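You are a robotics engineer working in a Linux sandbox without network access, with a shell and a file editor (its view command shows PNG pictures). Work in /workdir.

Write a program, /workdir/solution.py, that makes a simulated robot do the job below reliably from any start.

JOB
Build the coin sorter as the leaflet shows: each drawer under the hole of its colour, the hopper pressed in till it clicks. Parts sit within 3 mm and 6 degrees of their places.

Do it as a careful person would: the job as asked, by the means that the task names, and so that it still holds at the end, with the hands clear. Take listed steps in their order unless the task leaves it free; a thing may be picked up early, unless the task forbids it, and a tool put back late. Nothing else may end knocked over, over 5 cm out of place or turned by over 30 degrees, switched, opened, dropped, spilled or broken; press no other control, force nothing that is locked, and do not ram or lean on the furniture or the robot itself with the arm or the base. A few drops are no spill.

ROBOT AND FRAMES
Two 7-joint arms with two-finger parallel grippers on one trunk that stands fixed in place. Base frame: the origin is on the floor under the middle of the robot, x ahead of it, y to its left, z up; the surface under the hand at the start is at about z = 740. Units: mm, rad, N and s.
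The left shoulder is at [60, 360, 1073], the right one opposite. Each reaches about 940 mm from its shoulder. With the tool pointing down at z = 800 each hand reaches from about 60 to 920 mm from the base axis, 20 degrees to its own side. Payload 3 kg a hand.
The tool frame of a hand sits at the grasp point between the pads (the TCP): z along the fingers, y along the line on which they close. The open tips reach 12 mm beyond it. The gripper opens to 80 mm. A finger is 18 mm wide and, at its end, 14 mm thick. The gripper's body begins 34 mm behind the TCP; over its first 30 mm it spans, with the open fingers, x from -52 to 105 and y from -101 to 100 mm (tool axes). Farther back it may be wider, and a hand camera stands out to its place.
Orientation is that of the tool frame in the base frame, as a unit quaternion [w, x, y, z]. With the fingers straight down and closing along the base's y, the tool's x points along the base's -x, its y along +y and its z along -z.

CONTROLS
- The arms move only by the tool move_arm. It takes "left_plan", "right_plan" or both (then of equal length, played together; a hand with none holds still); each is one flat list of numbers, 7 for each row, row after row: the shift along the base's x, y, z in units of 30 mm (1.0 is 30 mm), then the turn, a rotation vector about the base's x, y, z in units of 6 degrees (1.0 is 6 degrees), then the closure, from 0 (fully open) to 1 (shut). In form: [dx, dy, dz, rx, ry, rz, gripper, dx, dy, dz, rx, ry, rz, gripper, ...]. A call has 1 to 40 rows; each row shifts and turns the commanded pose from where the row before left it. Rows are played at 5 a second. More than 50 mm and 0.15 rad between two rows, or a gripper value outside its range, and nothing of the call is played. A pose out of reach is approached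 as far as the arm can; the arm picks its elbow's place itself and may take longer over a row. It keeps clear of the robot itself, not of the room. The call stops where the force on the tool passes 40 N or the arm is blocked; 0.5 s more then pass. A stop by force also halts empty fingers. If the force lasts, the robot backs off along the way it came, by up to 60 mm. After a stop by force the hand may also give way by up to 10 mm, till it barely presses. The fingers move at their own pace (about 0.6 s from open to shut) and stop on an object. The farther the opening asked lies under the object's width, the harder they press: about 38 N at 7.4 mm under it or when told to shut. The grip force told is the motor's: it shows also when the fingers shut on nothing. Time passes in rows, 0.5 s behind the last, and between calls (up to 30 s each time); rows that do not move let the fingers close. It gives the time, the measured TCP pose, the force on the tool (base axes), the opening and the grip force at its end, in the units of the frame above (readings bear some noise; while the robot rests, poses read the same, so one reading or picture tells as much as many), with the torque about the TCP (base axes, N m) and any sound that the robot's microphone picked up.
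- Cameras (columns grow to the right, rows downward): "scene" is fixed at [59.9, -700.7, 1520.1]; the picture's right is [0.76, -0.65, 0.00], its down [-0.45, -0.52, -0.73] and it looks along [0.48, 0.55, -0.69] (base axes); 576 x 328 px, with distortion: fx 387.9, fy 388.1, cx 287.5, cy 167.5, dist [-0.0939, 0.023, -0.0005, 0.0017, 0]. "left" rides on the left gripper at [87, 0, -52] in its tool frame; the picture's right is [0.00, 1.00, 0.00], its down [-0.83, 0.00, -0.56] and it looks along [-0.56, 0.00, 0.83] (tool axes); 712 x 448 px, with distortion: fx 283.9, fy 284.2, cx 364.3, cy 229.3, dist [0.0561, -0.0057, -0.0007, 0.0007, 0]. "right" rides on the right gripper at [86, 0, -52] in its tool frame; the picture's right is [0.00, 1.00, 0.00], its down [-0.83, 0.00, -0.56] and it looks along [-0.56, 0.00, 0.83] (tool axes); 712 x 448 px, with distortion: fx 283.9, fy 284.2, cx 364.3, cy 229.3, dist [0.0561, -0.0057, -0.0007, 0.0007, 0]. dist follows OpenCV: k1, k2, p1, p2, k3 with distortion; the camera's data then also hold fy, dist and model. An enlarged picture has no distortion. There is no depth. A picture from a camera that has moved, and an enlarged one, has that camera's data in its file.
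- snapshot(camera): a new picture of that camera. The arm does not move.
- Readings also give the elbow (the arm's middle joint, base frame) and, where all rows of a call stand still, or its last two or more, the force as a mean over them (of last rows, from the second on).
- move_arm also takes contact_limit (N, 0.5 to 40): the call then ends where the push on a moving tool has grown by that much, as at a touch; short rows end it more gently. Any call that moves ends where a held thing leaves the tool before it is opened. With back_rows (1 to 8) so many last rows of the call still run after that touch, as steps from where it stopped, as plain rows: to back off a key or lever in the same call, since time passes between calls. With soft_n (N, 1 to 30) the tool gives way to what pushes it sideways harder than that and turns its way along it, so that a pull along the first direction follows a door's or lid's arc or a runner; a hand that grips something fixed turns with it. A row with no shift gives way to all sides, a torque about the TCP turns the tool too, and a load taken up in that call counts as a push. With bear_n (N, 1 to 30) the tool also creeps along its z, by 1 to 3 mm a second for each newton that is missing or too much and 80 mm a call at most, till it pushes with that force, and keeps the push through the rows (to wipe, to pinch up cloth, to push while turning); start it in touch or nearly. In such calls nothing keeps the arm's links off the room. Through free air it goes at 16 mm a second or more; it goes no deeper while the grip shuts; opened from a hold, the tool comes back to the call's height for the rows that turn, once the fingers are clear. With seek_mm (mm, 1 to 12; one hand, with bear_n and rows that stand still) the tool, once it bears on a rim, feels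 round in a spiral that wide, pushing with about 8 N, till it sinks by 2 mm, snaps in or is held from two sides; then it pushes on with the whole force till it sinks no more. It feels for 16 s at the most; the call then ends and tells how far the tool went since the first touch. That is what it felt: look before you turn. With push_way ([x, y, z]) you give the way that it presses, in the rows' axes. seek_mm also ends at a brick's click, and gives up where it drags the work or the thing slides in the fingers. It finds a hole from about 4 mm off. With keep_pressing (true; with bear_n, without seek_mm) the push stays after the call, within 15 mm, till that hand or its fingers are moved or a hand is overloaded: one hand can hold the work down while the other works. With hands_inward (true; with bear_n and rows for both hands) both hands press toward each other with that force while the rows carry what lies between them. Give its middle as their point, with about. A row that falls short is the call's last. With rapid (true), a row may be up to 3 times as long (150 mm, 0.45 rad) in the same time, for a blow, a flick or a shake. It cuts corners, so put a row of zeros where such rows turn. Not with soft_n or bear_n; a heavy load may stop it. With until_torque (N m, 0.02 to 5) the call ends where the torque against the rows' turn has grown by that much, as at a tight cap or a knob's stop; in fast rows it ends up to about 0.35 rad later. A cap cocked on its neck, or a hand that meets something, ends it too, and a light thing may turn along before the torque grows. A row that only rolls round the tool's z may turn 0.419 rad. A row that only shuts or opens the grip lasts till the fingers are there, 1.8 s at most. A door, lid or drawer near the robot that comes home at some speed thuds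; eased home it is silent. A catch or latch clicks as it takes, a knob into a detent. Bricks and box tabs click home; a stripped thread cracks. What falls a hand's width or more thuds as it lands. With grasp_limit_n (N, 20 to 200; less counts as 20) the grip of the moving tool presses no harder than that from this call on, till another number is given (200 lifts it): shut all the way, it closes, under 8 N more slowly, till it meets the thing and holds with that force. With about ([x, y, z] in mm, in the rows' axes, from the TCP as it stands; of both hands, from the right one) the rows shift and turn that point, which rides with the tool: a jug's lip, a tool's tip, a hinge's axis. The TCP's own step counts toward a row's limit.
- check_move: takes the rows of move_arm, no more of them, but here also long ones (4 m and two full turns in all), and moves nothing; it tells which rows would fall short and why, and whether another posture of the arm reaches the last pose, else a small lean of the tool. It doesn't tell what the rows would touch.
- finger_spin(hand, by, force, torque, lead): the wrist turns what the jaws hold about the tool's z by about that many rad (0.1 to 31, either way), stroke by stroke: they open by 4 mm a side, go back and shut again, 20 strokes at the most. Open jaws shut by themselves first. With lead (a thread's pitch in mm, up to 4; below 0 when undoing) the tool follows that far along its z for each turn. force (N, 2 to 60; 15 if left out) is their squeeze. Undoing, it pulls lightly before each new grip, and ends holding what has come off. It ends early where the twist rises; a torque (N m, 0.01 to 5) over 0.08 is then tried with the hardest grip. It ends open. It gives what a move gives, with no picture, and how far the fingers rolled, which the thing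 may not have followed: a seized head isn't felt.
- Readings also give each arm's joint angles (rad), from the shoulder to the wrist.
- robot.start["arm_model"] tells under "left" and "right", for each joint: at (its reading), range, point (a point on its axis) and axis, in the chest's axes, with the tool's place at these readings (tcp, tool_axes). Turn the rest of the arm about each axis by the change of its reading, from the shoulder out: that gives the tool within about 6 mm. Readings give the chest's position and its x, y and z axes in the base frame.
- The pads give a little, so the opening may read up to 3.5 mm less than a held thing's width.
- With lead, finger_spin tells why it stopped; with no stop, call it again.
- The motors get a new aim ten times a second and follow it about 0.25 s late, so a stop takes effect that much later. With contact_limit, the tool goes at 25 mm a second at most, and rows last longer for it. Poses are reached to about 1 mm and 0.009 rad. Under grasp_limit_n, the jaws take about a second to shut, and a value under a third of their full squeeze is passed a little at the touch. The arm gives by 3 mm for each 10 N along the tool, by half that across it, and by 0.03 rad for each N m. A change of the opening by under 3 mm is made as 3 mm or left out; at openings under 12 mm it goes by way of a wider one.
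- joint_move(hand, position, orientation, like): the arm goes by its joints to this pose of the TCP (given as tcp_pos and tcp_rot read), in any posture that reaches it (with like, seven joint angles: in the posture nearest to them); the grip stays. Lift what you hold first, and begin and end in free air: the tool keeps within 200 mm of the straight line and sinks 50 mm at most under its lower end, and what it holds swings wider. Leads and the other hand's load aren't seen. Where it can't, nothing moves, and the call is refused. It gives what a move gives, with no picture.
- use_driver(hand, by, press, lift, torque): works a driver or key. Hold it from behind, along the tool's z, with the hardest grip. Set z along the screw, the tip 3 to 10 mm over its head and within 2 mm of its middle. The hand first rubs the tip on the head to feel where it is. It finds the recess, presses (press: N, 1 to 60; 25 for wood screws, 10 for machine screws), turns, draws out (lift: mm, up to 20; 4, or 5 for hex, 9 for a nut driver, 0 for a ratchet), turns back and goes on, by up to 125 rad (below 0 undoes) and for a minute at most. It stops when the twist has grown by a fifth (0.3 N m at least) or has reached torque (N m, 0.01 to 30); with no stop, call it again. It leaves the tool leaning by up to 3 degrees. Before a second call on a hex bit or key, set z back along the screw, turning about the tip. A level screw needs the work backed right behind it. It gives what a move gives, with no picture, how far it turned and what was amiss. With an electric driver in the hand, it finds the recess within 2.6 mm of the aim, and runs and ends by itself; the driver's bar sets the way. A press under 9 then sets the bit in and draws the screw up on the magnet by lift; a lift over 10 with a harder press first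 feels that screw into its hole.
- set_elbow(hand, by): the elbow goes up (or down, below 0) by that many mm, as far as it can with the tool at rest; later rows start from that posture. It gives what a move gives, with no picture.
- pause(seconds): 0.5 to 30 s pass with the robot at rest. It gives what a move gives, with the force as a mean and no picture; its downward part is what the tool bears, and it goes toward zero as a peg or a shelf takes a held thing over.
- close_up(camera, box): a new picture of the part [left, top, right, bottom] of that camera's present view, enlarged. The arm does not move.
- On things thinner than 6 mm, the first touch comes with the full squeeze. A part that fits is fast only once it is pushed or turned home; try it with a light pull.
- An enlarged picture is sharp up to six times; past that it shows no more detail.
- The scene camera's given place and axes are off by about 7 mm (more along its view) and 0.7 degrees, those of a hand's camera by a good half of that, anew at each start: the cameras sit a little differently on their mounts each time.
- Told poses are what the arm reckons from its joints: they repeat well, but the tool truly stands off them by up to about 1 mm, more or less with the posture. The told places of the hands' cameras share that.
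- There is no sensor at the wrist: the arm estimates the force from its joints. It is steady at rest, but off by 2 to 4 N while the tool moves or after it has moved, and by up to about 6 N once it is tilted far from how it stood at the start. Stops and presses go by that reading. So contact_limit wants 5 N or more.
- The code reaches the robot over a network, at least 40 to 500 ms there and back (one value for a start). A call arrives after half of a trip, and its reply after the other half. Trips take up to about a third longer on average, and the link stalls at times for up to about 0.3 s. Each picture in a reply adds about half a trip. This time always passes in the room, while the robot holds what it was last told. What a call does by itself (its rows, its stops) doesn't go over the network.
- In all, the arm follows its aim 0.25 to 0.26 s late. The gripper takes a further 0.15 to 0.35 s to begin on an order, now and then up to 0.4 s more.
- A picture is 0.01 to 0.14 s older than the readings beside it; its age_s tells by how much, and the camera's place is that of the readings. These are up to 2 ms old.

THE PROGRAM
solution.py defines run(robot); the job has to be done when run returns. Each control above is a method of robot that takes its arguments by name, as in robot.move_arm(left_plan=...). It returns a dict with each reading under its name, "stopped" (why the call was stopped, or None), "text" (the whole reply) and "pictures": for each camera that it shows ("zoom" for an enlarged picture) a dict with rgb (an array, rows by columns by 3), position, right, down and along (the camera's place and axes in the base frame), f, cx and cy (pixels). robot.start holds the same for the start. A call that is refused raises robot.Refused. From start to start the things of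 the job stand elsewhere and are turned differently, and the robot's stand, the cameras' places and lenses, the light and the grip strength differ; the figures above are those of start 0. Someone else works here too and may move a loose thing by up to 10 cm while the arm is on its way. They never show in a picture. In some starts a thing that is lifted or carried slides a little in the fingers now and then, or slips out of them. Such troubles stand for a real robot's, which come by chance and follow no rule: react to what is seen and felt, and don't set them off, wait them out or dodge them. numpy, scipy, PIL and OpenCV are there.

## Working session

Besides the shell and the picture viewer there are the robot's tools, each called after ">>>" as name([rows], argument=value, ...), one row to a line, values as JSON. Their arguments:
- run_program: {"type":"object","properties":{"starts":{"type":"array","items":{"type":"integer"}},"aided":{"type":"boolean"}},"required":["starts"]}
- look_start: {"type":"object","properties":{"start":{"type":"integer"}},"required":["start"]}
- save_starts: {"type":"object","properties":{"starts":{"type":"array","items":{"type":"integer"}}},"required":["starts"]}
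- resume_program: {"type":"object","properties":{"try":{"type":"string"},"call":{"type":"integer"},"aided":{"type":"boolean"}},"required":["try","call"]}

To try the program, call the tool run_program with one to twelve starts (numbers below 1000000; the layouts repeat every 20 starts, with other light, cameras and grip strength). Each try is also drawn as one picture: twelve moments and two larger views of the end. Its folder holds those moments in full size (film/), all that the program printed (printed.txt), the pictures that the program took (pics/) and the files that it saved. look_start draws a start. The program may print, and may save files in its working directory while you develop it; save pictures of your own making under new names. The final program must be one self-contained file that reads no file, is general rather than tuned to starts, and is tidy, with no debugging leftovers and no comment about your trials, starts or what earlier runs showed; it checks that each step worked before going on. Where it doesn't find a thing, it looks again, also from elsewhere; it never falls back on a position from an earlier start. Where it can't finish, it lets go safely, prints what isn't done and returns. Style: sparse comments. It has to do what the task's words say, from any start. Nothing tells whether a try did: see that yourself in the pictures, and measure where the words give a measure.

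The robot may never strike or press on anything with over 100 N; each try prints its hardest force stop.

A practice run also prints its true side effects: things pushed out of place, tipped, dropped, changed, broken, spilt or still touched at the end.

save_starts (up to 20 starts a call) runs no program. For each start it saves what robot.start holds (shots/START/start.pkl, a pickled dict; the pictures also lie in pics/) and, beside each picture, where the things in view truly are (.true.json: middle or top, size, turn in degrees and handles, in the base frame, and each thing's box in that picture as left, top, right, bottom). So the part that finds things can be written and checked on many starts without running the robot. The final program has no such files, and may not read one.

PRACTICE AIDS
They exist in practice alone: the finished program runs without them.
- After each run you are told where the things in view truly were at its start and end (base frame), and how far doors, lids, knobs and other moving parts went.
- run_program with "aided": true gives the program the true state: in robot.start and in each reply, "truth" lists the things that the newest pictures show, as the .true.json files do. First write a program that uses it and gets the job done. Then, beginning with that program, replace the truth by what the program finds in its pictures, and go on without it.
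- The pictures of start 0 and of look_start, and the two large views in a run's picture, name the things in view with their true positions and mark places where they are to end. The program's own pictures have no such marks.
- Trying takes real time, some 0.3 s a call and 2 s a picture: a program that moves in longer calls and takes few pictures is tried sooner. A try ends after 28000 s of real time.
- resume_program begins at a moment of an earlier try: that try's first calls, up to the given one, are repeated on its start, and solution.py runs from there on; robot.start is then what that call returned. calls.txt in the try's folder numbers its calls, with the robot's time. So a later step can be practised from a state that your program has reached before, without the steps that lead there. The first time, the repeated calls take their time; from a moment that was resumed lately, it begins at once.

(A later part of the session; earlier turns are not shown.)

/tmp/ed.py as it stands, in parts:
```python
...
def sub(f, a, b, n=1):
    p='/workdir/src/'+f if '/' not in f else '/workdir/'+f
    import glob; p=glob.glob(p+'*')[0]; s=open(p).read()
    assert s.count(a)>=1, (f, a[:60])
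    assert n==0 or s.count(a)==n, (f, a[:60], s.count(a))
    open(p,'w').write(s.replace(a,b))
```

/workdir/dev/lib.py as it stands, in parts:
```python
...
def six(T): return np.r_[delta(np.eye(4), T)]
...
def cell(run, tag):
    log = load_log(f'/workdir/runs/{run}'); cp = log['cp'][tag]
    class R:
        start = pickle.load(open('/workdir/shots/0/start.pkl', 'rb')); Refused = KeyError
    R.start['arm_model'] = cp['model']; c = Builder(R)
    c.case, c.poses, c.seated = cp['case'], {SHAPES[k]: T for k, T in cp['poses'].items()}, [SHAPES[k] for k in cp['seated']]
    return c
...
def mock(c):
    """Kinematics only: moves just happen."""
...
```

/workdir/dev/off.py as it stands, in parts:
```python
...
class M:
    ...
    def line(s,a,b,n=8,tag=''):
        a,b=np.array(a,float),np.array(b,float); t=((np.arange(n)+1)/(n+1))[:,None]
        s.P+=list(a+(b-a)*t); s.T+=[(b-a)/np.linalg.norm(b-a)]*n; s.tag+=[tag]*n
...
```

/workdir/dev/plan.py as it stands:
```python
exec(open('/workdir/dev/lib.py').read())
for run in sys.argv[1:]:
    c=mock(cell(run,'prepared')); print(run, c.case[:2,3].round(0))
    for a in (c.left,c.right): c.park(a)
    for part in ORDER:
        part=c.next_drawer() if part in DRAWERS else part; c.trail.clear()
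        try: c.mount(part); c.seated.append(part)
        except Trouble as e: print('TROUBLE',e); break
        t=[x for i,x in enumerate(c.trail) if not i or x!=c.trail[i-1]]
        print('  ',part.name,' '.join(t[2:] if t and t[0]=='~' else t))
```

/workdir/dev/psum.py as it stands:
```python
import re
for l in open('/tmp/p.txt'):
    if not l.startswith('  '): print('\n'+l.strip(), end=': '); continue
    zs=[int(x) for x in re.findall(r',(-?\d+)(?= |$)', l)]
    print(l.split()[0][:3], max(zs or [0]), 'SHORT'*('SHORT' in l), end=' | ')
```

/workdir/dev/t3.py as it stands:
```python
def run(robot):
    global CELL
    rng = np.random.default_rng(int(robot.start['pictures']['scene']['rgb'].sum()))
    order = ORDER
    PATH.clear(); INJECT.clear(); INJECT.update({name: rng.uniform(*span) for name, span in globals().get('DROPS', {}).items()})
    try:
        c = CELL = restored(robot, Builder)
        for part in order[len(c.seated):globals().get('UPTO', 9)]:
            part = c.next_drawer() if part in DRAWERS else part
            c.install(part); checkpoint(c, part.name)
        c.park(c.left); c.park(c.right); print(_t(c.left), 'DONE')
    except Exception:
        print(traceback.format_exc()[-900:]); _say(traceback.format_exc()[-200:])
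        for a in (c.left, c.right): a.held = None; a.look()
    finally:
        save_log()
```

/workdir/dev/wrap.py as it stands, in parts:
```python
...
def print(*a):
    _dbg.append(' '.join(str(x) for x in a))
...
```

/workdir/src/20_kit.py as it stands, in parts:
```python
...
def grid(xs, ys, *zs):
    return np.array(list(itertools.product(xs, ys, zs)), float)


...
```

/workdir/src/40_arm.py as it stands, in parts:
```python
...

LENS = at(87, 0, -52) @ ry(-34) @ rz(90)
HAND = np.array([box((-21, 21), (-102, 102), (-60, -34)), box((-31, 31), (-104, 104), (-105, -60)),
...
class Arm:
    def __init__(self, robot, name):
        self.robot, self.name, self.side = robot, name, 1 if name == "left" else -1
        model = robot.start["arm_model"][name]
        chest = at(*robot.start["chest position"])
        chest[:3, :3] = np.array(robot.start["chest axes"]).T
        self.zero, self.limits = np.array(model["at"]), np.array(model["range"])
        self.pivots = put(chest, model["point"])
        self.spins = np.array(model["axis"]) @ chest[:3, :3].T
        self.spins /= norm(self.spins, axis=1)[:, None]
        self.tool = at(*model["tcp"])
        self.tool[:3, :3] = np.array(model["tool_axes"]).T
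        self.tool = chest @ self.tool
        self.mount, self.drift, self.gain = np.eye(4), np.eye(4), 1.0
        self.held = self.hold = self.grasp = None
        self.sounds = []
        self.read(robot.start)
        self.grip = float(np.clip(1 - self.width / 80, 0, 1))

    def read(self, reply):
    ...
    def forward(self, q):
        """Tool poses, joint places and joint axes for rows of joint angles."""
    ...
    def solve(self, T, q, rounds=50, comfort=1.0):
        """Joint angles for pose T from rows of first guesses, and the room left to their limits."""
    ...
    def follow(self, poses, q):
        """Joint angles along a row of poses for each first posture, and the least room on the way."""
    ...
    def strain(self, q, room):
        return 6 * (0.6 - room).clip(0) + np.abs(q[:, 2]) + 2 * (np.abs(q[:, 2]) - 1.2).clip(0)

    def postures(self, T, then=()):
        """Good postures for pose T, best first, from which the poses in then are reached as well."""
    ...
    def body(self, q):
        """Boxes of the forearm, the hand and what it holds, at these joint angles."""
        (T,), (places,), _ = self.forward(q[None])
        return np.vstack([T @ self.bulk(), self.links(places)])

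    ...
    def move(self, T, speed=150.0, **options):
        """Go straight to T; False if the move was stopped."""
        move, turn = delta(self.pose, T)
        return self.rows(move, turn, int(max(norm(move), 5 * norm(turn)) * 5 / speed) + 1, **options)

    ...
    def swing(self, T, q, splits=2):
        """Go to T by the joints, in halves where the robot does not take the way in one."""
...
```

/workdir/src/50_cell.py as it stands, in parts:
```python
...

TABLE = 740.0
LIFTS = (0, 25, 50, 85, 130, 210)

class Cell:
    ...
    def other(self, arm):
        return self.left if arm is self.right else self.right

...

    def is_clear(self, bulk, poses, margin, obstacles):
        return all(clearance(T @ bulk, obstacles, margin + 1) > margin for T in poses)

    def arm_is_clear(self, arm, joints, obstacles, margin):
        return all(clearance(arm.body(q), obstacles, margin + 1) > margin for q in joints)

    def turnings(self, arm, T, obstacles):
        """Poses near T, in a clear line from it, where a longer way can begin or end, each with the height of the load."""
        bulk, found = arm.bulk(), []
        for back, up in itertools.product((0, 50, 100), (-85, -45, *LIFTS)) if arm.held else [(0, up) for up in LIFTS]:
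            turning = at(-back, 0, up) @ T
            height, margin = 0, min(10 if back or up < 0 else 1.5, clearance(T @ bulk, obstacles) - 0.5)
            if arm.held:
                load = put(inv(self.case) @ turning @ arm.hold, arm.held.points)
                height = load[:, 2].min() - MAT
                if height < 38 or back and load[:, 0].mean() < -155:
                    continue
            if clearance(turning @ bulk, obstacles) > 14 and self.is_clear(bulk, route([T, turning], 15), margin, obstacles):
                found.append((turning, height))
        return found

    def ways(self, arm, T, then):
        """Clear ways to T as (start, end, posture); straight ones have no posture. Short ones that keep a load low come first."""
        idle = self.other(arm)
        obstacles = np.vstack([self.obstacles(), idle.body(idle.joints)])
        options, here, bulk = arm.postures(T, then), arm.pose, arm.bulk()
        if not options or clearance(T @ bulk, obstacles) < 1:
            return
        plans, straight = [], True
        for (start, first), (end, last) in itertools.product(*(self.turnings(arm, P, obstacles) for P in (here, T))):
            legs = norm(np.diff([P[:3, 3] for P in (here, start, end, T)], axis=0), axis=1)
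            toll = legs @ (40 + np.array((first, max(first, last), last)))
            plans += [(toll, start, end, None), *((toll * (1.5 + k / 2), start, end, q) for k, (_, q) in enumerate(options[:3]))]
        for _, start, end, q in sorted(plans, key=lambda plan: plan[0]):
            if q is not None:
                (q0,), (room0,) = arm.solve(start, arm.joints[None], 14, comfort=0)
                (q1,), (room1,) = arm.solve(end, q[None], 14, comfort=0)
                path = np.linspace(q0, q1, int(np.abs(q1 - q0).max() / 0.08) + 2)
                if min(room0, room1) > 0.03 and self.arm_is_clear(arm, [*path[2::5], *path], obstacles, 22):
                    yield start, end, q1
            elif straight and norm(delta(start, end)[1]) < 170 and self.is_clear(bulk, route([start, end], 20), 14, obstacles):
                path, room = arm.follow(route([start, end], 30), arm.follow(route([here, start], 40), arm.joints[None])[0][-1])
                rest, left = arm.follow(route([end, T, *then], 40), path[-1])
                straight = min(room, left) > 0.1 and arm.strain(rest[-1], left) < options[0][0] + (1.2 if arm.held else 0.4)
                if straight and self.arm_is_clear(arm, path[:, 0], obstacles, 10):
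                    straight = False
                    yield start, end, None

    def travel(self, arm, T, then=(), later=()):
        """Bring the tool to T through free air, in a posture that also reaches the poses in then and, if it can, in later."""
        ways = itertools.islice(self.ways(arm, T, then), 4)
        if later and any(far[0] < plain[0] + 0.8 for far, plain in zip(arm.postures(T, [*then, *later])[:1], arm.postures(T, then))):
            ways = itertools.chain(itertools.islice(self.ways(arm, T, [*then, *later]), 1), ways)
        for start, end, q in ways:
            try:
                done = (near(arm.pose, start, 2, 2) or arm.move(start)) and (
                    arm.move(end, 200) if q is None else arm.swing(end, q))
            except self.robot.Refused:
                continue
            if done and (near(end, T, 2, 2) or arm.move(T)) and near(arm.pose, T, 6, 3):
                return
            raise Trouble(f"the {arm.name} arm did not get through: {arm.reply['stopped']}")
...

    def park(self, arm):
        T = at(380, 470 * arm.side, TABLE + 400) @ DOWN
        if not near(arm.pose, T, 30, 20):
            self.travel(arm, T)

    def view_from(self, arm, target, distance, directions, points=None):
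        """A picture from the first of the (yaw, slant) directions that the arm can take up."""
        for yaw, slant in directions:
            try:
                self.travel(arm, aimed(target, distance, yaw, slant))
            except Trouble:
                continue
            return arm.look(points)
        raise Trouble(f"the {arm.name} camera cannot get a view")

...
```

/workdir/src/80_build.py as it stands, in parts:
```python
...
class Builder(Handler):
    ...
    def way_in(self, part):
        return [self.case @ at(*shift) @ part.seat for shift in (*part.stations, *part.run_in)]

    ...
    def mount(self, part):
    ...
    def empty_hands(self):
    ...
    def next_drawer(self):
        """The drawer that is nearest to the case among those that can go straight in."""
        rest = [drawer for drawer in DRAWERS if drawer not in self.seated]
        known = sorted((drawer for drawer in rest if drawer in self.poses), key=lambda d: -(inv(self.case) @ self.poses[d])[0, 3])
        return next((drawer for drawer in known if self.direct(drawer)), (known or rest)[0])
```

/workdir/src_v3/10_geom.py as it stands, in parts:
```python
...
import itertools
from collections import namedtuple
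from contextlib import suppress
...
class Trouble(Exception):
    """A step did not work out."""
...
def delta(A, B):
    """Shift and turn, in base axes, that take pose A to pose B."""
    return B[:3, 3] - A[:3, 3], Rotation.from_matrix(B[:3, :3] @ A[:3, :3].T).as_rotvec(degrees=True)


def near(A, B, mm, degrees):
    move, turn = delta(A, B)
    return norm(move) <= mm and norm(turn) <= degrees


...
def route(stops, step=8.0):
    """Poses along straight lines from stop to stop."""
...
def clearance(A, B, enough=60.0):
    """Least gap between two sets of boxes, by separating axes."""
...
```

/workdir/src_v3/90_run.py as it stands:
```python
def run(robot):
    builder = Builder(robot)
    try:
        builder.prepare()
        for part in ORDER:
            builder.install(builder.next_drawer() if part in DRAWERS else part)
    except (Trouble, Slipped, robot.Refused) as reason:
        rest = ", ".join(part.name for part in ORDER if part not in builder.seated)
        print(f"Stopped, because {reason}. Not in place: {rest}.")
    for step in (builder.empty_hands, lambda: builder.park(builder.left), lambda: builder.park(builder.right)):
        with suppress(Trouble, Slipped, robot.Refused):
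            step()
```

```bash
cd /workdir; cp -r src src_v4; cat dev/ed.py; python3 - <<'E'
exec(open('/workdir/dev/ed.py').read())
s=open('src/50_cell.py').read()
a=s.index('    def ways(self'); b=s.index('    def park(self')
new='''    def ways(self, arm, T, then):
        """Clear ways to T, each a row of poses and, for a swing by the joints, the posture it ends in.

        Short ones that keep a load low come first. A load that needs another posture is turned
        as the joints would turn it, but kept on the straight line.
        """
        idle = self.other(arm)
        obstacles = np.vstack([self.obstacles(), idle.body(idle.joints)])
        options, here, bulk = arm.postures(T, then), arm.pose, arm.bulk()
        if not options or clearance(T @ bulk, obstacles) < 1:
            return
        kinds = {("straight", 0): 1.0}
        for k in range(len(options[:3])):
            kinds.update({("guided", k): 1.2 + k / 2, ("swing", k): 3 + k} if arm.held else {("swing", k): 1.5 + k / 2})
        plans = []
        for (start, first), (end, last) in itertools.product(*(self.turnings(arm, P, obstacles) for P in (here, T))):
            legs = norm(np.diff([P[:3, 3] for P in (here, start, end, T)], axis=0), axis=1)
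            toll = legs @ (40 + np.array((first, max(first, last), last)))
            plans += [(toll * factor, [start, end], kind) for kind, factor in kinds.items()]
        for _, stops, (kind, k) in sorted(plans, key=lambda plan: plan[0]):
            if (kind, k) not in kinds:
                continue
            if kind != "straight":
                (q0,), (room0,) = arm.solve(stops[0], arm.joints[None], 14, comfort=0)
                (q1,), (room1,) = arm.solve(stops[1], options[k][1][None], 14, comfort=0)
                span = np.abs(q1 - q0).max()
                if min(room0, room1) < 0.03:
                    continue
                if kind == "swing":
                    path = np.linspace(q0, q1, int(span / 0.08) + 2)
                    if self.arm_is_clear(arm, [*path[2::5], *path], obstacles, 35 if arm.held else 22):
                        yield stops, q1
                    continue
                turns = arm.forward(np.linspace(q0, q1, int(span / 0.9) + 2))[0]
                turns[:, :3, 3] = np.linspace(stops[0][:3, 3], stops[1][:3, 3], len(turns))
                stops = [stops[0], *turns[1:-1], stops[1]]
            if norm(delta(*stops[:2])[1]) < 170 and self.is_clear(bulk, route(stops, 20), 14, obstacles):
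                path, room = arm.follow(route(stops, 30), arm.follow(route([here, stops[0]], 40), arm.joints[None])[0][-1])
                rest, left = arm.follow(route([stops[-1], T, *then], 40), path[-1])
                if min(room, left) < 0.1 or arm.strain(rest[-1], left) > options[k][0] + (1.2 if arm.held else 0.4):
                    del kinds[kind, k]
                elif self.arm_is_clear(arm, path[:, 0], obstacles, 10):
                    del kinds[kind, k]
                    yield stops, None

    def travel(self, arm, T, then=(), later=()):
        """Bring the tool to T through free air, in a posture that also reaches the poses in then and, if it can, in later."""
        ways = itertools.islice(self.ways(arm, T, then), 4)
        if later and any(far[0] < plain[0] + 0.8 for far, plain in zip(arm.postures(T, [*then, *later])[:1], arm.postures(T, then))):
            ways = itertools.chain(itertools.islice(self.ways(arm, T, [*then, *later]), 1), ways)
        if arm.held and near(arm.pose, T, 30, 15) and self.is_clear(arm.bulk(), route([arm.pose, T]), 2, self.obstacles()):
            ways = itertools.chain(ways, [([arm.pose, T], None)])
        for (start, *stops), q in ways:
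            try:
                done = (near(arm.pose, start, 2, 2) or arm.move(start)) and (
                    all(arm.move(stop, 200) for stop in stops) if q is None else arm.swing(stops[-1], q))
            except self.robot.Refused:
                continue
            if done and (near(stops[-1], T, 2, 2) or arm.move(T)) and near(arm.pose, T, 6, 3):
                return
            raise Trouble(f"the {arm.name} arm did not get through: {arm.reply['stopped']}")
        raise Trouble(f"the {arm.name} arm has no clear way")

'''
open('src/50_cell.py','w').write(s[:a]+new+s[b:])
E
cp /tmp/p.txt /tmp/p_old.txt 2>/dev/null; time python3 dev/plan.py $(cat dev/layouts) > /tmp/p.txt; python3 dev/psum.py; grep -c '~' /tmp/p.txt; grep -E "divider" /tmp/p.txt | head -12 | cut -c1-200
```

```text
import sys
def sub(f, a, b, n=1):
    p='/workdir/src/'+f if '/' not in f else '/workdir/'+f
    import glob; p=glob.glob(p+'*')[0]; s=open(p).read()
    assert s.count(a)>=1, (f, a[:60])
    assert n==0 or s.count(a)==n, (f, a[:60], s.count(a))
    open(p,'w').write(s.replace(a,b))

029_start20 [ 597. -149.]: sho 64  | tal 55  | ram 119  | pan 118  | red 46  | yel 47  | gre 47  | lid 123  | hop 125  | 
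032_start102 [647. -49.]: sho 66  | tal 56  | ram 119  | pan 118  | yel 47  | red 46  | gre 46  | lid 123  | hop 125  | 
029_start23 [697. -49.]: sho 64  | tal 56  | ram 119  | pan 118  | red 89  | yel 47  | gre 58  | lid 123  | hop 125  | 
032_start104 [647. -99.]: sho 41  | tal 56  | ram 144  | pan 118  | gre 89  | red 47  | yel 46  | lid 123  | hop 125  | 
032_start105 [546. -99.]: sho 66  | tal 55  | ram 169 SHORT | pan 118  | red 46  | yel 88  | gre 46  | lid 208  | hop 125  | 
031_start66 [747. -99.]: sho 42  | tal 56  | ram 124  | pan 146  | gre 47  | red 47  | yel 47  | lid 123  | hop 125  | 
031_start27 [ 747. -149.]: sho 41  | tal 56  | ram 119  | pan 118  | red 46  | yel 89  | gre 63  | lid 123  | hop 125  | 
032_start108 [648.   1.]: sho 41  | tal 56  | ram 119  | pan 118  | red 47  | yel 47  | gre 46  | lid 123  | hop 125  | 
031_start69 [547. -50.]: sho 41  | tal 56  | ram 119  | pan 118  | yel 87  | red 46  | gre 47  | lid 186  | 
TROUBLE the right arm has no clear way: 
032_start110 [697. -49.]: sho 65  | tal 56  | ram 119  | pan 118  | gre 46  | yel 47  | red 46  | lid 123  | hop 125  | 
033_start112 [546. -99.]: sho 66  | tal 56  | ram 119  | pan 118  | gre 72  | yel 89  | red 47  | lid 253  | hop 150  | 
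027_start53 [ 647. -150.]: sho 41  | tal 55  | ram 119  | pan 118  | yel 46  | red 47  | gre 46  | lid 179  | hop 125  | 
031_start35 [ 647. -149.]: sho 41  | tal 55  | ram 119  | pan 118  | yel 89  | gre 47  | red 47  | lid 123  | hop 125  | 
026_start36 [ 597. -148.]: sho 64  | tal 55  | ram 119  | pan 118  | red 64  | gre 46  | yel 46  | lid 123  | hop 125  | 
033_start117 [747. -99.]: sho 42  | tal 56  | ram 119  | pan 118  | yel 63  | red 46  | gre 47  | lid 123  | hop 125  | 
031_start39 [697.   1.]: sho 66  | tal 56  | ram 121  | pan 118  | yel 46  | gre 46  | red 46  | lid 123  | hop 125  | 39
   short divider -38,164,3 -38,164,16 ~ -88,164,41 -94,121,39 -85,81,44 -67,32,51 -53,-29,64 -53,-29,40 12,-29,40 12,-29,-10
   tall divider 46,164,16 -53,164,41 -77,136,39 -89,108,43 -96,74,47 -103,29,55 -53,29,55 12,29,55 12,29,-10
   short divider -38,164,3 -38,164,16 -88,164,66 -94,123,51 -84,85,45 -65,34,41 -53,-29,39 12,-29,39 12,-29,-10
   tall divider 46,164,16 -53,164,41 -77,138,38 -88,112,44 -94,75,48 -103,29,56 -53,29,56 12,29,56 12,29,-9
   short divider -38,164,3 -38,164,16 -88,164,41 -93,123,38 -83,84,45 -65,33,54 -53,-29,64 -53,-29,39 12,-29,39 12,-29,-10
   tall divider 46,164,16 -53,164,41 -75,139,39 -86,111,45 -92,74,50 -103,29,56 -53,29,56 12,29,56 12,29,-10
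   short divider -38,164,3 -38,164,16 -138,164,41 -131,122,33 -109,83,31 -79,33,33 -53,-29,39 12,-29,39 12,-29,-10
   tall divider 46,164,16 -53,164,41 -76,137,39 -88,110,44 -94,74,48 -103,29,56 -53,29,56 12,29,56 12,29,-10
   short divider -38,164,3 -38,164,16 ~ -88,164,66 -95,122,58 -86,83,57 -67,34,57 -53,-29,65 -53,-29,40 12,-29,40 12,-29,-9
   tall divider 46,164,16 -53,164,41 -92,136,39 -118,111,42 -134,77,45 -153,29,55 -53,29,55 12,29,55 12,29,-10
   short divider -38,164,3 -38,164,16 -88,164,41 -88,123,32 -77,82,36 -62,30,42 -53,-29,40 12,-29,40 12,-29,-9
   tall divider 46,164,16 -53,164,41 -86,138,40 -109,110,46 -130,73,51 -153,29,56 -53,29,56 12,29,56 12,29,-9
real	1m39.563s
user	1m39.571s
sys	0m0.098s
```

```bash
cd /workdir; awk '/^032_start105|^031_start69|^033_start112|^027_start53/{f=1;print;next} /^0/{f=0} f&&/ramp|lid|hopper|TROUBLE/' /tmp/p.txt | cut -c1-250; echo; awk '/^032_start105|^031_start69|^033_start112|^027_start53/{f=1;print;next} /^0/{f=0} f&&/ramp|lid|hopper|TROUBLE/' /tmp/p_old.txt | cut -c1-250; grep '~' /tmp/p.txt | grep -v -E "^   (short|tall)" | cut -c1-200 | head -30
```

```text
032_start105 [546. -99.]
   ramp -204,254,12 SHORT -204,254,40 SHORT -204,254,90 ~ -111,3,169 -61,3,119 12,3,117 12,0,68 12,0,37
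   lid -41,-263,47 -91,-263,72 ~ -123,-2,208 -73,-2,123 12,-2,121 12,-2,106
   hopper -188,-176,38 -116,59,80 -66,59,125 13,59,123 13,59,109
031_start69 [547. -50.]
   ramp -99,295,38 -89,264,39 -89,264,14 -89,264,-10 -89,264,12 -89,264,39 -138,263,64 -111,3,34 -61,3,119 12,3,117 12,0,68 12,0,37
   lid -26,-240,30 -76,-240,80 -128,14,94 -128,14,139 ~ -77,-13,186 -127,-13,186 ~ -123,-2,173 -73,-1,123 12,-1,121 12,-1,106
TROUBLE the right arm has no clear way
033_start112 [546. -99.]
   ramp -148,291,11 -148,291,38 -61,3,74 -61,3,119 12,3,117 12,0,68 12,0,37
   lid -43,-264,48 -93,-264,98 ~ -123,-1,253 -73,-2,123 12,-2,121 12,-2,106
   hopper -143,-253,38 -143,-253,123 ~ -116,59,150 -66,59,125 13,59,123 13,59,109
027_start53 [ 647. -150.]
   ramp -101,351,4 -101,351,31 -61,3,74 -61,3,119 12,3,117 12,0,68 12,0,37
   lid -54,-244,21 -54,-244,49 -54,-244,179 ~ -123,-2,173 -73,-2,123 12,-1,121 12,-1,106
   hopper -176,-276,38 -116,59,80 -66,59,125 13,59,123 13,59,109

032_start105 [546. -99.]
   ramp -204,254,40 ~ -111,3,144 -61,3,119 12,3,117 12,0,68 12,0,37
   lid -41,-263,47 -91,-263,72 ~ -123,-2,173 -73,-2,123 12,-2,121 12,-2,106
   hopper -188,-176,38 -116,59,80 -66,59,125 12,59,123 12,59,109
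031_start69 [547. -50.]
   ramp -99,295,38 -89,264,39 -89,264,14 -89,264,-10 -89,264,12 -89,264,39 -138,263,64 -111,3,34 -61,3,119 12,3,117 12,0,68 12,0,37
   lid -26,-240,30 -76,-240,80 -128,14,94 -128,14,139 ~ -77,-13,186 -77,-13,211 ~ -73,-1,148 -73,-1,123 12,-1,121 12,-1,106
   hopper -156,-196,37 -156,-196,62 ~ -116,59,210 -66,59,125 12,59,123 12,59,109
033_start112 [546. -99.]
   ramp -148,291,11 -148,291,38 -61,3,74 -61,3,119 12,3,117 12,0,68 12,0,37
   lid -43,-264,48 -43,-264,73 ~ -123,-1,173 -73,-2,123 12,-2,121 12,-2,106
   hopper -143,-253,11 -143,-253,38 -143,-253,63 -116,59,80 -66,59,125 12,59,123 12,59,109
027_start53 [ 647. -150.]
   ramp -101,351,4 -101,351,31 -61,3,74 -61,3,119 12,3,117 12,0,68 12,0,37
   lid -54,-244,21 -54,-244,49 -154,-244,49 ~ -123,-2,123 -73,-2,123 12,-1,121 12,-1,106
   hopper -176,-276,11 -176,-276,38 -116,59,80 -66,59,125 13,59,123 13,59,109
   pane 65,-262,3 65,-262,16 ~ -34,-262,101 -56,0,118 -16,0,116 -16,0,31
   pane 65,-262,3 65,-262,16 ~ -34,-262,101 -56,0,118 -16,0,116 -16,0,31
   pane 65,-262,3 65,-262,16 ~ -34,-261,66 -56,0,73 -56,0,118 -16,0,116 -16,0,31
   red drawer -102,0,11 -102,0,39 -102,0,89 -117,-163,64 -117,-163,39 -117,-163,14 -117,-163,-10 ~ -117,-163,12 -117,-163,39 -110,-59,46 -60,-59,21 -57,-59,0 -34,-59,0 4,-59,0
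   pane 65,-262,16 ~ -34,-262,101 -56,0,118 -16,0,116 -16,0,31
   yellow drawer -134,114,39 -137,151,39 -138,185,39 -139,214,39 -143,240,39 -143,240,14 -143,240,-10 ~ -143,240,12 -143,240,39 -110,0,46 -60,0,21 -57,0,0 -34,0,0 4,0,0
   ramp -204,254,12 SHORT -204,254,40 SHORT -204,254,90 ~ -111,3,169 -61,3,119 12,3,117 12,0,68 12,0,37
   pane 65,-261,3 65,-261,16 ~ -34,-262,101 -56,0,118 -16,0,116 -16,0,31
   yellow drawer -108,89,38 -108,89,88 -119,240,39 -119,240,14 -119,240,-10 ~ -119,240,12 -119,240,39 -110,0,47 -60,0,22 -57,0,0 -34,0,0 4,0,0
   lid -41,-263,47 -91,-263,72 ~ -123,-2,208 -73,-2,123 12,-2,121 12,-2,106
   ramp -82,248,39 -89,240,39 -89,240,14 -89,240,-10 ~ -89,240,12 -89,240,39 -89,240,124 -61,3,119 12,3,117 12,0,68 12,0,37
   pane 65,-262,16 ~ 15,-262,146 -56,0,118 -16,0,116 -16,0,31
   pane 65,-262,16 ~ -34,-261,41 -106,0,33 -56,0,118 -16,0,116 -16,0,31
   yellow drawer -106,85,39 -106,85,89 -106,127,81 -110,169,79 -116,207,83 -119,240,89 -119,240,39 -119,240,14 -119,240,-10 ~ -119,240,12 -119,240,39 -110,0,46 -60,0,21 -57,0,0 -34,0,0 4,0,0
   pane 65,-262,3 65,-262,16 ~ -34,-261,66 -56,0,73 -56,0,118 -16,0,116 -16,0,31
   yellow drawer -98,115,38 -148,115,38 -95,240,39 -95,240,14 -95,240,-10 ~ -95,240,12 -95,240,39 -110,0,47 -60,0,22 -57,0,0 -34,0,0 4,0,0
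   pane 65,-262,3 65,-262,16 ~ -34,-262,66 -56,0,73 -56,0,118 -16,0,116 -16,0,31
   yellow drawer -130,22,37 -130,22,87 -143,240,39 -143,240,14 -143,240,-10 ~ -132,125,10 -132,125,38 -110,0,47 -60,0,22 -57,0,0 -34,0,0 4,0,0
   lid -26,-240,30 -76,-240,80 -128,14,94 -128,14,139 ~ -77,-13,186 -127,-13,186 ~ -123,-2,173 -73,-1,123 12,-1,121 12,-1,106
   pane 65,-262,3 65,-262,16 ~ -34,-262,66 -56,0,73 -56,0,118 -16,0,116 -16,0,31
   green drawer -134,-318,36 -134,-321,35 -137,-323,36 -142,-319,37 -143,-311,39 -143,-311,14 -143,-311,-10 ~ -143,-311,12 -143,-311,39 -134,-188,32 -123,-65,34 -110,59,46 -60,59,21 -57,59,0 -34,59,0 
   yellow drawer -136,118,37 -143,240,39 -143,240,14 -143,240,-10 ~ -143,240,12 -143,240,39 -110,0,47 -60,0,22 -57,0,0 -34,0,0 4,0,0
   red drawer -159,-32,39 -149,-84,35 -148,-130,33 -155,-180,35 -167,-240,39 -167,-240,14 -167,-240,-10 ~ -167,-239,12 -167,-239,39 -110,-59,46 -60,-59,21 -57,-59,0 -34,-59,0 4,-59,0
   pane 65,-262,3 65,-262,16 ~ -34,-261,101 -56,0,118 -16,0,116 -16,0,31
   green drawer -121,82,9 -121,82,37 -119,240,39 -119,240,14 -119,240,-10 ~ -108,-92,12 -108,-92,39 -108,-92,64 -146,-62,41 -150,-50,35 -124,-14,45 -110,59,72 -60,59,22 -57,59,0 -34,59,0 4,59,0
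   yellow drawer -125,-8,35 -143,-167,89 -143,-167,39 -143,-167,14 -143,-167,-10 ~ -119,240,12 -119,240,39 -110,0,47 -60,0,22 -57,0,0 -34,0,0 4,0,0
   lid -43,-264,48 -93,-264,98 ~ -123,-1,253 -73,-2,123 12,-2,121 12,-2,106
   hopper -143,-253,38 -143,-253,123 ~ -116,59,150 -66,59,125 13,59,123 13,59,109
   pane 65,-262,3 65,-262,16 ~ -34,-262,66 -56,0,118 -16,0,116 -16,0,31
   lid -54,-244,21 -54,-244,49 -54,-244,179 ~ -123,-2,173 -73,-2,123 12,-1,121 12,-1,106
```

```bash
cd /workdir; python3 - <<'E'
exec(open('/workdir/dev/ed.py').read())
sub('50','''        kinds = {("straight", 0): 1.0}
        for k in range(len(options[:3])):
            kinds.update({("guided", k): 1.2 + k / 2, ("swing", k): 3 + k} if arm.held else {("swing", k): 1.5 + k / 2})
        plans = []
''','''        kinds, plans, tight, tries = {("straight", 0): 1.0}, [], [], Counter()
        for k in range(len(options[:3])):
            kinds.update({("guided", k): 1.2 + k / 2, ("swing", k): 2.5 + k} if arm.held else {("swing", k): 1.5 + k / 2})
''')
sub('50','''            if (kind, k) not in kinds:
''','''            if tries[kind, k] > (5 if arm.held else 0):
''')
sub('50','''                    if self.arm_is_clear(arm, [*path[2::5], *path], obstacles, 35 if arm.held else 22):
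                        yield stops, q1
                    continue
''','''                    if self.arm_is_clear(arm, [*path[2::5], *path], obstacles, 22):
                        if arm.held and not self.arm_is_clear(arm, path, obstacles, 35):
                            tight.append((stops, q1))
                        else:
                            yield stops, q1
                    continue
''')
sub('50','''                    del kinds[kind, k]
                elif self.arm_is_clear(arm, path[:, 0], obstacles, 10):
                    del kinds[kind, k]
                    yield stops, None
''','''                    tries[kind, k] += 1
                elif self.arm_is_clear(arm, path[:, 0], obstacles, 10):
                    yield stops, None
        yield from tight
''')
sub('10','from collections import namedtuple','from collections import Counter, namedtuple')
E
time python3 dev/plan.py 032_start105 031_start69 033_start112 027_start53 > /tmp/p.txt; awk '/^032_start105|^031_start69|^033_start112|^027_start53/{f=1;print;next} /^0/{f=0} f&&/ramp|lid|hopper|TROUBLE/' /tmp/p.txt | cut -c1-250
```

```text
032_start105 [546. -99.]
   ramp -204,254,12 SHORT -204,254,40 SHORT -204,254,90 ~ -111,3,169 -61,3,119 12,3,117 12,0,68 12,0,37
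   lid -41,-263,47 -91,-263,72 ~ -123,-2,208 -73,-2,123 12,-2,121 12,-2,106
   hopper -188,-176,38 -116,59,80 -66,59,125 13,59,123 13,59,109
031_start69 [547. -50.]
   ramp -99,295,38 -89,264,39 -89,264,14 -89,264,-10 -89,264,12 -89,264,39 -138,263,64 -111,3,34 -61,3,119 12,3,117 12,0,68 12,0,37
   lid -26,-240,30 -76,-240,80 -128,14,94 -128,14,139 ~ -77,-13,186 -127,-13,186 ~ -123,-2,173 -73,-1,123 12,-1,121 12,-1,106
TROUBLE the right arm has no clear way
033_start112 [546. -99.]
   ramp -148,291,11 -148,291,38 -61,3,74 -61,3,119 12,3,117 12,0,68 12,0,37
   lid -43,-264,48 -93,-264,98 ~ -123,-1,253 -73,-2,123 12,-2,121 12,-2,106
   hopper -143,-253,38 -116,59,125 -66,59,125 13,59,123 13,59,109
027_start53 [ 647. -150.]
   ramp -101,351,4 -101,351,31 -61,3,74 -61,3,119 12,3,117 12,0,68 12,0,37
   lid -54,-244,21 -54,-244,49 -54,-244,134 -61,-184,128 -66,-123,121 -71,-62,120 -73,-2,123 12,-1,121 12,-1,106
   hopper -176,-276,11 -176,-276,38 -116,59,80 -66,59,125 13,59,123 13,59,109
real	0m37.461s
user	0m37.551s
sys	0m0.075s
```

```bash
cd /workdir; cat > /tmp/a.py <<'E'
exec(open('/workdir/dev/lib.py').read())
import traceback
c=mock(cell('031_start69','prepared'))
for a in (c.left,c.right): c.park(a)
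for part in ORDER:
    part=c.next_drawer() if part in DRAWERS else part; c.trail.clear()
    try: c.mount(part); c.seated.append(part)
    except Trouble as e: print(traceback.format_exc()[-900:]); break
print(c.trail)
for a in (c.left,c.right): print(a.name,a.held and a.held.name, a.joints, six(inv(c.case)@a.pose))
pickle.dump((c.case,{p.name:T for p,T in c.poses.items()},[(a.pose,a.joints,a.hold,a.width) for a in (c.left,c.right)]),open('/tmp/st.pkl','wb'))
a=c.right
if a.held:
    T=c.aim(a,HOPPER.stations[0]); then=[W@inv(a.hold) for W in c.way_in(HOPPER)[1:]]
    print(six(inv(c.case)@T), a.postures(T,then))
    obs=np.vstack([c.obstacles(), c.left.body(c.left.joints)])
    print(clearance(T@a.bulk(),obs), [(six(inv(c.case)@t)[:3].round(0),round(h)) for t,h in c.turnings(a,a.pose,obs)],[(six(inv(c.case)@t)[:3].round(0),round(h)) for t,h in c.turnings(a,T,obs)])
E
python3 /tmp/a.py
```

```text
Traceback (most recent call last):
  File "/tmp/a.py", line 7, in <module>
    try: c.mount(part); c.seated.append(part)
         ~~~~~~~^^^^^^
  File "<string>", line 1739, in mount
  File "<string>", line 1713, in fetch
  File "<string>", line 1386, in take
  File "<string>", line 126, in grip
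  File "<string>", line 1360, in grip
  File "<string>", line 1012, in travel
Trouble: the right arm has no clear way

[]
left None [-0.31 -0.7  -0.02  2.54 -0.01  1.31 -0.32] [-167.9   519.26  381.63   -0.16  180.      0.  ]
right None [-0.66  1.01  1.47  1.97 -1.08  1.28 -3.51] [ 13.    -3.8  193.7  127.28 127.28  -0.  ]
```

```bash
cd /workdir; python3 - <<'E'
exec(open('/workdir/dev/ed.py').read())
s=open('src/50_cell.py').read()
a=s.index('    def turnings(self'); b=s.index('    def ways(self')
s=s[:a]+'''    def turnings(self, arm, T, obstacles):
        """Poses near T, in a clear line from it, where a longer way can begin or end, each with the height of the load."""
        bulk, found = arm.bulk(), []
        plain = grid((0, -50, -100), (0,), -85, -45, *LIFTS) if arm.held else grid((0,), (0,), *LIFTS)
        for shifts in (plain, grid((0, -70), (0, 80 * arm.side), 10, 70, 130)):
            for shift in shifts:
                turning, steep = at(*shift) @ T, not shift[:2].any() and shift[2] >= 0
                height, margin = 0, min(1.5 if steep else 10, clearance(T @ bulk, obstacles) - 0.5)
                if arm.held:
                    load = put(inv(self.case) @ turning @ arm.hold, arm.held.points)
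                    height = load[:, 2].min() - MAT
                    if height < 38 or shift[0] and load[:, 0].mean() < -155:
                        continue
                if clearance(turning @ bulk, obstacles) > 14 and self.is_clear(bulk, route([T, turning], 15), margin, obstacles):
                    found.append((turning, height))
            if found:
                break
        return found

'''+s[b:]
a=s.index('    def travel(self'); b=s.index('    def view_from(self')
s=s[:a]+'''    def take_way(self, arm, ways, T):
        """Go to T by the first of the ways that the robot accepts; False if there is none."""
        for (start, *stops), q in ways:
            try:
                done = (near(arm.pose, start, 2, 2) or arm.move(start)) and (
                    all(arm.move(stop, 200) for stop in stops) if q is None else arm.swing(stops[-1], q))
            except self.robot.Refused:
                continue
            if done and (near(stops[-1], T, 2, 2) or arm.move(T)) and near(arm.pose, T, 6, 3):
                return True
            raise Trouble(f"the {arm.name} arm did not get through: {arm.reply['stopped']}")
        return False

    def travel(self, arm, T, then=(), later=()):
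        """Bring the tool to T through free air, in a posture that also reaches the poses in then and, if it can, in later."""
        def ways(goal, onward=(), count=4):
            return itertools.islice(self.ways(arm, goal, onward), count)

        plain, far = arm.postures(T, then), arm.postures(T, [*then, *later]) if later else []
        if plain and far and far[0][0] < plain[0][0] + 0.8 and self.take_way(arm, ways(T, [*then, *later], 1), T):
            return
        if plain and self.take_way(arm, ways(T, then), T):
            return
        if near(arm.pose, T, 30, 15) and self.is_clear(arm.bulk(), route([arm.pose, T]), 2, self.obstacles()):
            if self.take_way(arm, [([arm.pose, T], None)], T):
                return
        if plain and self.turnings(arm, T, self.around(arm)):
            for hub in (at(450, 230 * arm.side, TABLE + 330) @ DOWN, arm.parking):
                if not near(arm.pose, hub, 30, 20) and self.take_way(arm, ways(hub), hub) and self.take_way(arm, ways(T, then), T):
                    return
        raise Trouble(f"the {arm.name} arm has no clear way")

    def park(self, arm):
        if not near(arm.pose, arm.parking, 30, 20):
            self.travel(arm, arm.parking)

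'''+s[b:]
open('src/50_cell.py','w').write(s)
sub('50','''        idle = self.other(arm)
        obstacles = np.vstack([self.obstacles(), idle.body(idle.joints)])
        options, here, bulk = arm.postures(T, then), arm.pose, arm.bulk()
''','''        options, here, bulk, obstacles = arm.postures(T, then), arm.pose, arm.bulk(), self.around(arm)
''')
sub('50','''    def is_clear(self''','''    def around(self, arm):
        idle = self.other(arm)
        return np.vstack([self.obstacles(), idle.body(idle.joints)])

    def is_clear(self''')
sub('50','TABLE = 740.0\n','')
sub('40','LENS = at(87','TABLE = 740.0\nLENS = at(87')
sub('40','''        self.mount, self.drift, self.gain''','''        self.parking = at(380, 470 * self.side, TABLE + 400) @ DOWN
        self.mount, self.drift, self.gain''')
sub('80','''            if arm.held:
                try:
                    arm.rest()
''','''            if arm.held:
                try:
                    arm.rest()
                    with suppress(Trouble):
                        self.park(self.other(arm))
''')
sub('90','''    for step in (builder.empty_hands, lambda: builder.park(builder.left), lambda: builder.park(builder.right)):
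        with suppress(Trouble, Slipped, robot.Refused):
            step()''','''    with suppress(Trouble, Slipped, robot.Refused):
        builder.empty_hands()
    for arm in (builder.left, builder.right, builder.left):
        with suppress(Trouble, Slipped, robot.Refused):
            builder.park(arm)
''')
E
time python3 dev/plan.py $(cat dev/layouts) > /tmp/p.txt; python3 dev/psum.py; cat dev/ro.py
```

```text
029_start20 [ 597. -149.]: sho 64  | tal 55  | ram 119  | pan 118  | red 46  | yel 47  | gre 47  | lid 123  | hop 125  | 
032_start102 [647. -49.]: sho 66  | tal 56  | ram 119  | pan 118  | yel 47  | red 46  | gre 46  | lid 123  | hop 125  | 
029_start23 [697. -49.]: sho 64  | tal 56  | ram 119  | pan 118  | red 89  | yel 47  | gre 58  | lid 123  | hop 125  | 
032_start104 [647. -99.]: sho 41  | tal 56  | ram 144  | pan 118  | gre 89  | red 47  | yel 46  | lid 123  | hop 125  | 
032_start105 [546. -99.]: sho 66  | tal 55  | ram 169 SHORT | pan 118  | red 46  | yel 88  | gre 46  | lid 208  | hop 125  | 
031_start66 [747. -99.]: sho 42  | tal 56  | ram 124  | pan 146  | gre 47  | red 47  | yel 47  | lid 123  | hop 125  | 
031_start27 [ 747. -149.]: sho 41  | tal 56  | ram 119  | pan 118  | red 46  | yel 89  | gre 63  | lid 123  | hop 125  | 
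032_start108 [648.   1.]: sho 41  | tal 56  | ram 119  | pan 118  | red 47  | yel 47  | gre 46  | lid 123  | hop 125  | 
031_start69 [547. -50.]: sho 41  | tal 56  | ram 119  | pan 118  | yel 87  | red 46  | gre 47  | lid 186  | hop 150  | 
032_start110 [697. -49.]: sho 65  | tal 56  | ram 119  | pan 118  | gre 46  | yel 47  | red 46  | lid 123  | hop 125  | 
033_start112 [546. -99.]: sho 66  | tal 56  | ram 119  | pan 118  | gre 72  | yel 89  | red 47  | lid 253  | hop 125  | 
027_start53 [ 647. -150.]: sho 41  | tal 55  | ram 119  | pan 118  | yel 46  | red 47  | gre 46  | lid 134  | hop 125  | 
031_start35 [ 647. -149.]: sho 41  | tal 55  | ram 119  | pan 118  | yel 89  | gre 47  | red 47  | lid 123  | hop 125  | 
026_start36 [ 597. -148.]: sho 64  | tal 55  | ram 119  | pan 118  | red 64  | gre 46  | yel 46  | lid 123  | hop 125  | 
033_start117 [747. -99.]: sho 41  | tal 56  | ram 119  | pan 118  | yel 63  | red 46  | gre 47  | lid 123  | hop 125  | 
031_start39 [697.   1.]: sho 66  | tal 56  | ram 121  | pan 118  | yel 46  | gre 46  | red 46  | lid 123  | hop 125  | exec(open('/workdir/dev/lib.py').read())
for arg in sys.argv[1:]:
    run,*ks=arg.split(':'); log,V=load_run('runs/'+run)
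    for k in (map(int,ks) if ks else range(len(log['outs']))):
        c,part,views,o=redo('',k,log,V); T,sc=c.make_out(part,views,o['spot'],o.get('seeds',[]))
        print(run,k,part.name,round(float(sc),2),None if T is None else (put(T,(corners(part.boxes).min(0)+corners(part.boxes).max(0))/2).round(1), T[:3,2].round(2)))
real	1m46.122s
user	1m46.068s
sys	0m0.092s
```

```bash
cd /workdir; ./mk dev/t3.py
```

```text
(no output)
```

>>> run_program(starts=[205,209,203,213,201])

```text
start 205: the program ran to its end; ended at 713 s after 555 calls; force stops 0; side effects: none; picture: runs/041_start205/film.png
truly, at the start (base frame, mm): tall divider middle [593.0, 66.0, 792.0], turned -90.0 degrees; short divider middle [508.0, 66.0, 784.0], turned -90.0 degrees; coin ramp middle [342.0, 157.0, 754.0], turned 80.0 degrees; front pane middle [613.0, -361.0, 786.0], turned -90.0 degrees; yellow coin drawer middle [440.0, -9.0, 761.0], turned 111.0 degrees; red coin drawer middle [384.0, -99.0, 761.0], turned -90.0 degrees; green coin drawer middle [369.0, -182.0, 761.0], turned -174.0 degrees; sorter lid middle [503.0, -361.0, 782.0], turned -90.0 degrees; coin hopper middle [358.0, -275.0, 762.0], turned 78.0 degrees; sorter case middle [547.0, -99.0, 806.0], turned -90.0 degrees; sorter kit board middle [488.0, -99.0, 753.0], turned -90.0 degrees; sorter leaflet middle [778.0, -33.0, 873.0], turned -87.0 degrees
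truly, at the end (base frame, mm): tall divider middle [560.0, -69.0, 791.0], turned 0.0 degrees; short divider middle [561.0, -129.0, 783.0], turned 0.0 degrees; coin ramp middle [560.0, -101.0, 825.0], turned -90.0 degrees; front pane middle [531.0, -100.0, 826.0], turned -90.0 degrees; yellow coin drawer middle [550.0, -100.0, 771.0], turned -90.0 degrees; red coin drawer middle [550.0, -159.0, 771.0], turned -90.0 degrees; green coin drawer middle [549.0, -41.0, 771.0], turned -90.0 degrees; sorter lid middle [558.0, -100.0, 890.0], turned -90.0 degrees; coin hopper middle [560.0, -40.0, 880.0], turned 77.0 degrees

start 209: the program ran to its end; ended at 947 s after 632 calls; force stops 0; side effects: none; picture: runs/041_start209/film.png
truly, at the start (base frame, mm): tall divider middle [593.0, 116.0, 792.0], turned -90.0 degrees; short divider middle [508.0, 116.0, 784.0], turned -90.0 degrees; coin ramp middle [448.0, 248.0, 759.0], turned 5.0 degrees; front pane middle [613.0, -311.0, 786.0], turned -90.0 degrees; yellow coin drawer middle [413.0, 76.0, 761.0], turned -74.0 degrees; red coin drawer middle [417.0, -27.0, 761.0], turned 176.0 degrees; green coin drawer middle [371.0, -141.0, 761.0], turned 74.0 degrees; sorter lid middle [520.0, -289.0, 782.0], turned 89.0 degrees; coin hopper middle [390.0, -246.0, 762.0], turned -119.0 degrees; sorter case middle [547.0, -49.0, 806.0], turned -90.0 degrees; sorter kit board middle [488.0, -49.0, 753.0], turned -90.0 degrees
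truly, at the end (base frame, mm): tall divider middle [560.0, -19.0, 791.0], turned -1.0 degrees; short divider middle [561.0, -78.0, 783.0], turned 0.0 degrees; coin ramp middle [560.0, -51.0, 825.0], turned -90.0 degrees; front pane middle [531.0, -49.0, 826.0], turned -90.0 degrees; yellow coin drawer middle [551.0, -48.0, 771.0], turned -90.0 degrees; red coin drawer middle [551.0, -107.0, 771.0], turned -90.0 degrees; green coin drawer middle [551.0, 12.0, 771.0], turned -90.0 degrees; sorter lid middle [559.0, -48.0, 890.0], turned -90.0 degrees; coin hopper middle [560.0, 12.0, 880.0], turned -114.0 degrees

start 203: the program ran to its end; ended at 912 s after 552 calls; force stops 0; side effects: none; picture: runs/041_start203/film.png
truly, at the start (base frame, mm): tall divider middle [743.0, 116.0, 792.0], turned -90.0 degrees; short divider middle [658.0, 116.0, 784.0], turned -90.0 degrees; coin ramp middle [622.0, 212.0, 754.0], turned -26.0 degrees; front pane middle [763.0, -311.0, 786.0], turned -90.0 degrees; yellow coin drawer middle [532.0, 80.0, 761.0], turned -176.0 degrees; red coin drawer middle [596.0, -49.0, 761.0], turned 94.0 degrees; green coin drawer middle [471.0, -18.0, 759.0], turned -161.0 degrees; sorter lid middle [667.0, -294.0, 782.0], turned -99.0 degrees; coin hopper middle [524.0, -301.0, 762.0], turned -82.0 degrees; sorter case middle [697.0, -49.0, 806.0], turned -90.0 degrees; sorter kit board middle [638.0, -49.0, 753.0], turned -90.0 degrees
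truly, at the end (base frame, mm): tall divider middle [710.0, -19.0, 791.0], turned -1.0 degrees; short divider middle [711.0, -79.0, 783.0], turned -1.0 degrees; coin ramp middle [711.0, -51.0, 825.0], turned -90.0 degrees; front pane middle [682.0, -49.0, 826.0], turned -90.0 degrees; yellow coin drawer middle [701.0, -49.0, 771.0], turned -90.0 degrees; red coin drawer middle [701.0, -109.0, 771.0], turned -90.0 degrees; green coin drawer middle [701.0, 11.0, 771.0], turned -90.0 degrees; sorter lid middle [709.0, -50.0, 890.0], turned -90.0 degrees; coin hopper middle [711.0, 10.0, 880.0], turned -76.0 degrees

start 213: the program ran to its end; ended at 682 s after 513 calls; force stops 0; side effects: none; picture: runs/041_start213/film.png
truly, at the start (base frame, mm): tall divider middle [693.0, 16.0, 792.0], turned -90.0 degrees; short divider middle [608.0, 16.0, 784.0], turned -90.0 degrees; coin ramp middle [545.0, 204.0, 760.0], turned -98.0 degrees; front pane middle [713.0, -411.0, 786.0], turned -90.0 degrees; yellow coin drawer middle [491.0, -23.0, 761.0], turned -96.0 degrees; red coin drawer middle [484.0, -149.0, 761.0], turned -90.0 degrees; green coin drawer middle [464.0, -245.0, 761.0], turned -166.0 degrees; sorter lid middle [592.0, -396.0, 782.0], turned 87.0 degrees; coin hopper middle [469.0, -426.0, 762.0], turned -72.0 degrees; sorter case middle [647.0, -149.0, 806.0], turned -90.0 degrees; sorter kit board middle [588.0, -149.0, 753.0], turned -90.0 degrees
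truly, at the end (base frame, mm): tall divider middle [660.0, -119.0, 791.0], turned -1.0 degrees; short divider middle [661.0, -179.0, 783.0], turned -1.0 degrees; coin ramp middle [660.0, -151.0, 825.0], turned -90.0 degrees; front pane middle [631.0, -150.0, 826.0], turned -90.0 degrees; yellow coin drawer middle [651.0, -149.0, 771.0], turned -90.0 degrees; red coin drawer middle [651.0, -209.0, 771.0], turned -90.0 degrees; green coin drawer middle [651.0, -90.0, 771.0], turned -90.0 degrees; sorter lid middle [659.0, -149.0, 890.0], turned -90.0 degrees; coin hopper middle [660.0, -89.0, 880.0], turned -65.0 degrees

start 201: the program ran to its end; ended at 727 s after 530 calls; force stops 0; side effects: none; picture: runs/041_start201/film.png
truly, at the start (base frame, mm): tall divider middle [793.0, 116.0, 792.0], turned -90.0 degrees; short divider middle [708.0, 116.0, 784.0], turned -90.0 degrees; coin ramp middle [594.0, 147.0, 762.0], turned -16.0 degrees; front pane middle [813.0, -311.0, 786.0], turned -90.0 degrees; yellow coin drawer middle [604.0, 39.0, 761.0], turned -16.0 degrees; red coin drawer middle [585.0, -49.0, 761.0], turned -90.0 degrees; green coin drawer middle [585.0, -129.0, 761.0], turned -90.0 degrees; sorter lid middle [704.0, -311.0, 782.0], turned -90.0 degrees; coin hopper middle [560.0, -204.0, 762.0], turned -180.0 degrees; sorter case middle [747.0, -49.0, 806.0], turned -90.0 degrees; sorter kit board middle [688.0, -49.0, 753.0], turned -90.0 degrees
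truly, at the end (base frame, mm): tall divider middle [761.0, -19.0, 791.0], turned -1.0 degrees; short divider middle [761.0, -78.0, 783.0], turned -1.0 degrees; coin ramp middle [760.0, -51.0, 825.0], turned -90.0 degrees; front pane middle [732.0, -49.0, 826.0], turned -90.0 degrees; yellow coin drawer middle [751.0, -49.0, 771.0], turned -90.0 degrees; red coin drawer middle [751.0, -108.0, 771.0], turned -90.0 degrees; green coin drawer middle [751.0, 11.0, 771.0], turned -90.0 degrees; sorter lid middle [759.0, -49.0, 890.0], turned -90.0 degrees; coin hopper middle [760.0, 11.0, 880.0], turned 174.0 degrees
```

```bash
cd /workdir; cp -r src src_v5; ./evs 041 18; grep -h -E "^path (short|tall)" runs/041*/dbg.txt | cut -c1-200; grep -c REFUSED runs/041*/dbg.txt
```

```text
== 041_start201
t723 DONE
== 041_start203
t908 DONE
== 041_start205
t713 DONE
== 041_start209
t572 recheck red drawer False 0.38 v 77
t572 grip red drawer left False 23.5 [-42 0 23 -53 0 172]
t607 grip red drawer left True 7.1
t679 grip green drawer left True 53.4
t696 LAID [-161 -264 -10 0 0 -0]
t736 grip green drawer left True 7.1
t751 ! left  F [-1.8 2.4 -1] [455.7 9.2 781.7]
t806 grip lid right True 5.8
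t884 grip hopper right True 53.0
t944 DONE
t944 DONE
== 041_start213
t680 DONE
path short divider -40,165,3 -40,165,16 -90,165,41 -91,124,34 -81,81,33 -65,30,36 -53,-28,39 12,-29,40 12,-30,-10
path tall divider 46,165,3 45,165,16 -55,166,41 -86,139,40 -109,112,46 -131,74,52 -153,30,56 -54,28,56 12,29,56 12,29,-10
path short divider -40,165,3 -40,165,17 -139,164,41 -131,124,33 -110,82,32 -79,33,34 -53,-29,40 13,-30,39 13,-30,-10
path tall divider 46,165,3 45,165,16 -54,165,42 -76,139,38 -87,111,44 -94,74,50 -103,29,57 -53,30,56 12,30,55 12,30,-10
path short divider -39,166,2 -40,166,16 -89,166,66 -95,123,53 -87,83,45 -69,33,39 -54,-30,40 13,-29,40 13,-29,-11
path tall divider 47,166,2 46,166,17 -54,167,66 -78,137,57 -91,111,57 -97,76,53 -103,31,56 -53,30,56 12,30,55 13,30,-11
path short divider -38,166,3 -38,166,16 -138,165,41 -159,124,34 -165,87,32 -157,37,33 -153,-29,38 -53,-29,40 12,-28,38 12,-30,-11
path tall divider 47,166,2 46,166,17 -54,166,41 -79,129,43 -95,85,48 -103,29,55 -53,30,57 12,29,55 12,30,-11
path short divider -39,165,3 -39,165,16 -139,165,42 -131,121,33 -110,82,32 -79,31,33 -54,-30,39 13,-29,39 14,-29,-11
path tall divider 46,166,3 46,166,17 -54,166,42 -76,137,40 -90,108,45 -95,73,49 -104,30,56 -53,29,56 11,30,55 13,30,-9
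runs/041_start201/dbg.txt:0
runs/041_start203/dbg.txt:0
runs/041_start205/dbg.txt:0
runs/041_start209/dbg.txt:0
runs/041_start213/dbg.txt:0
```

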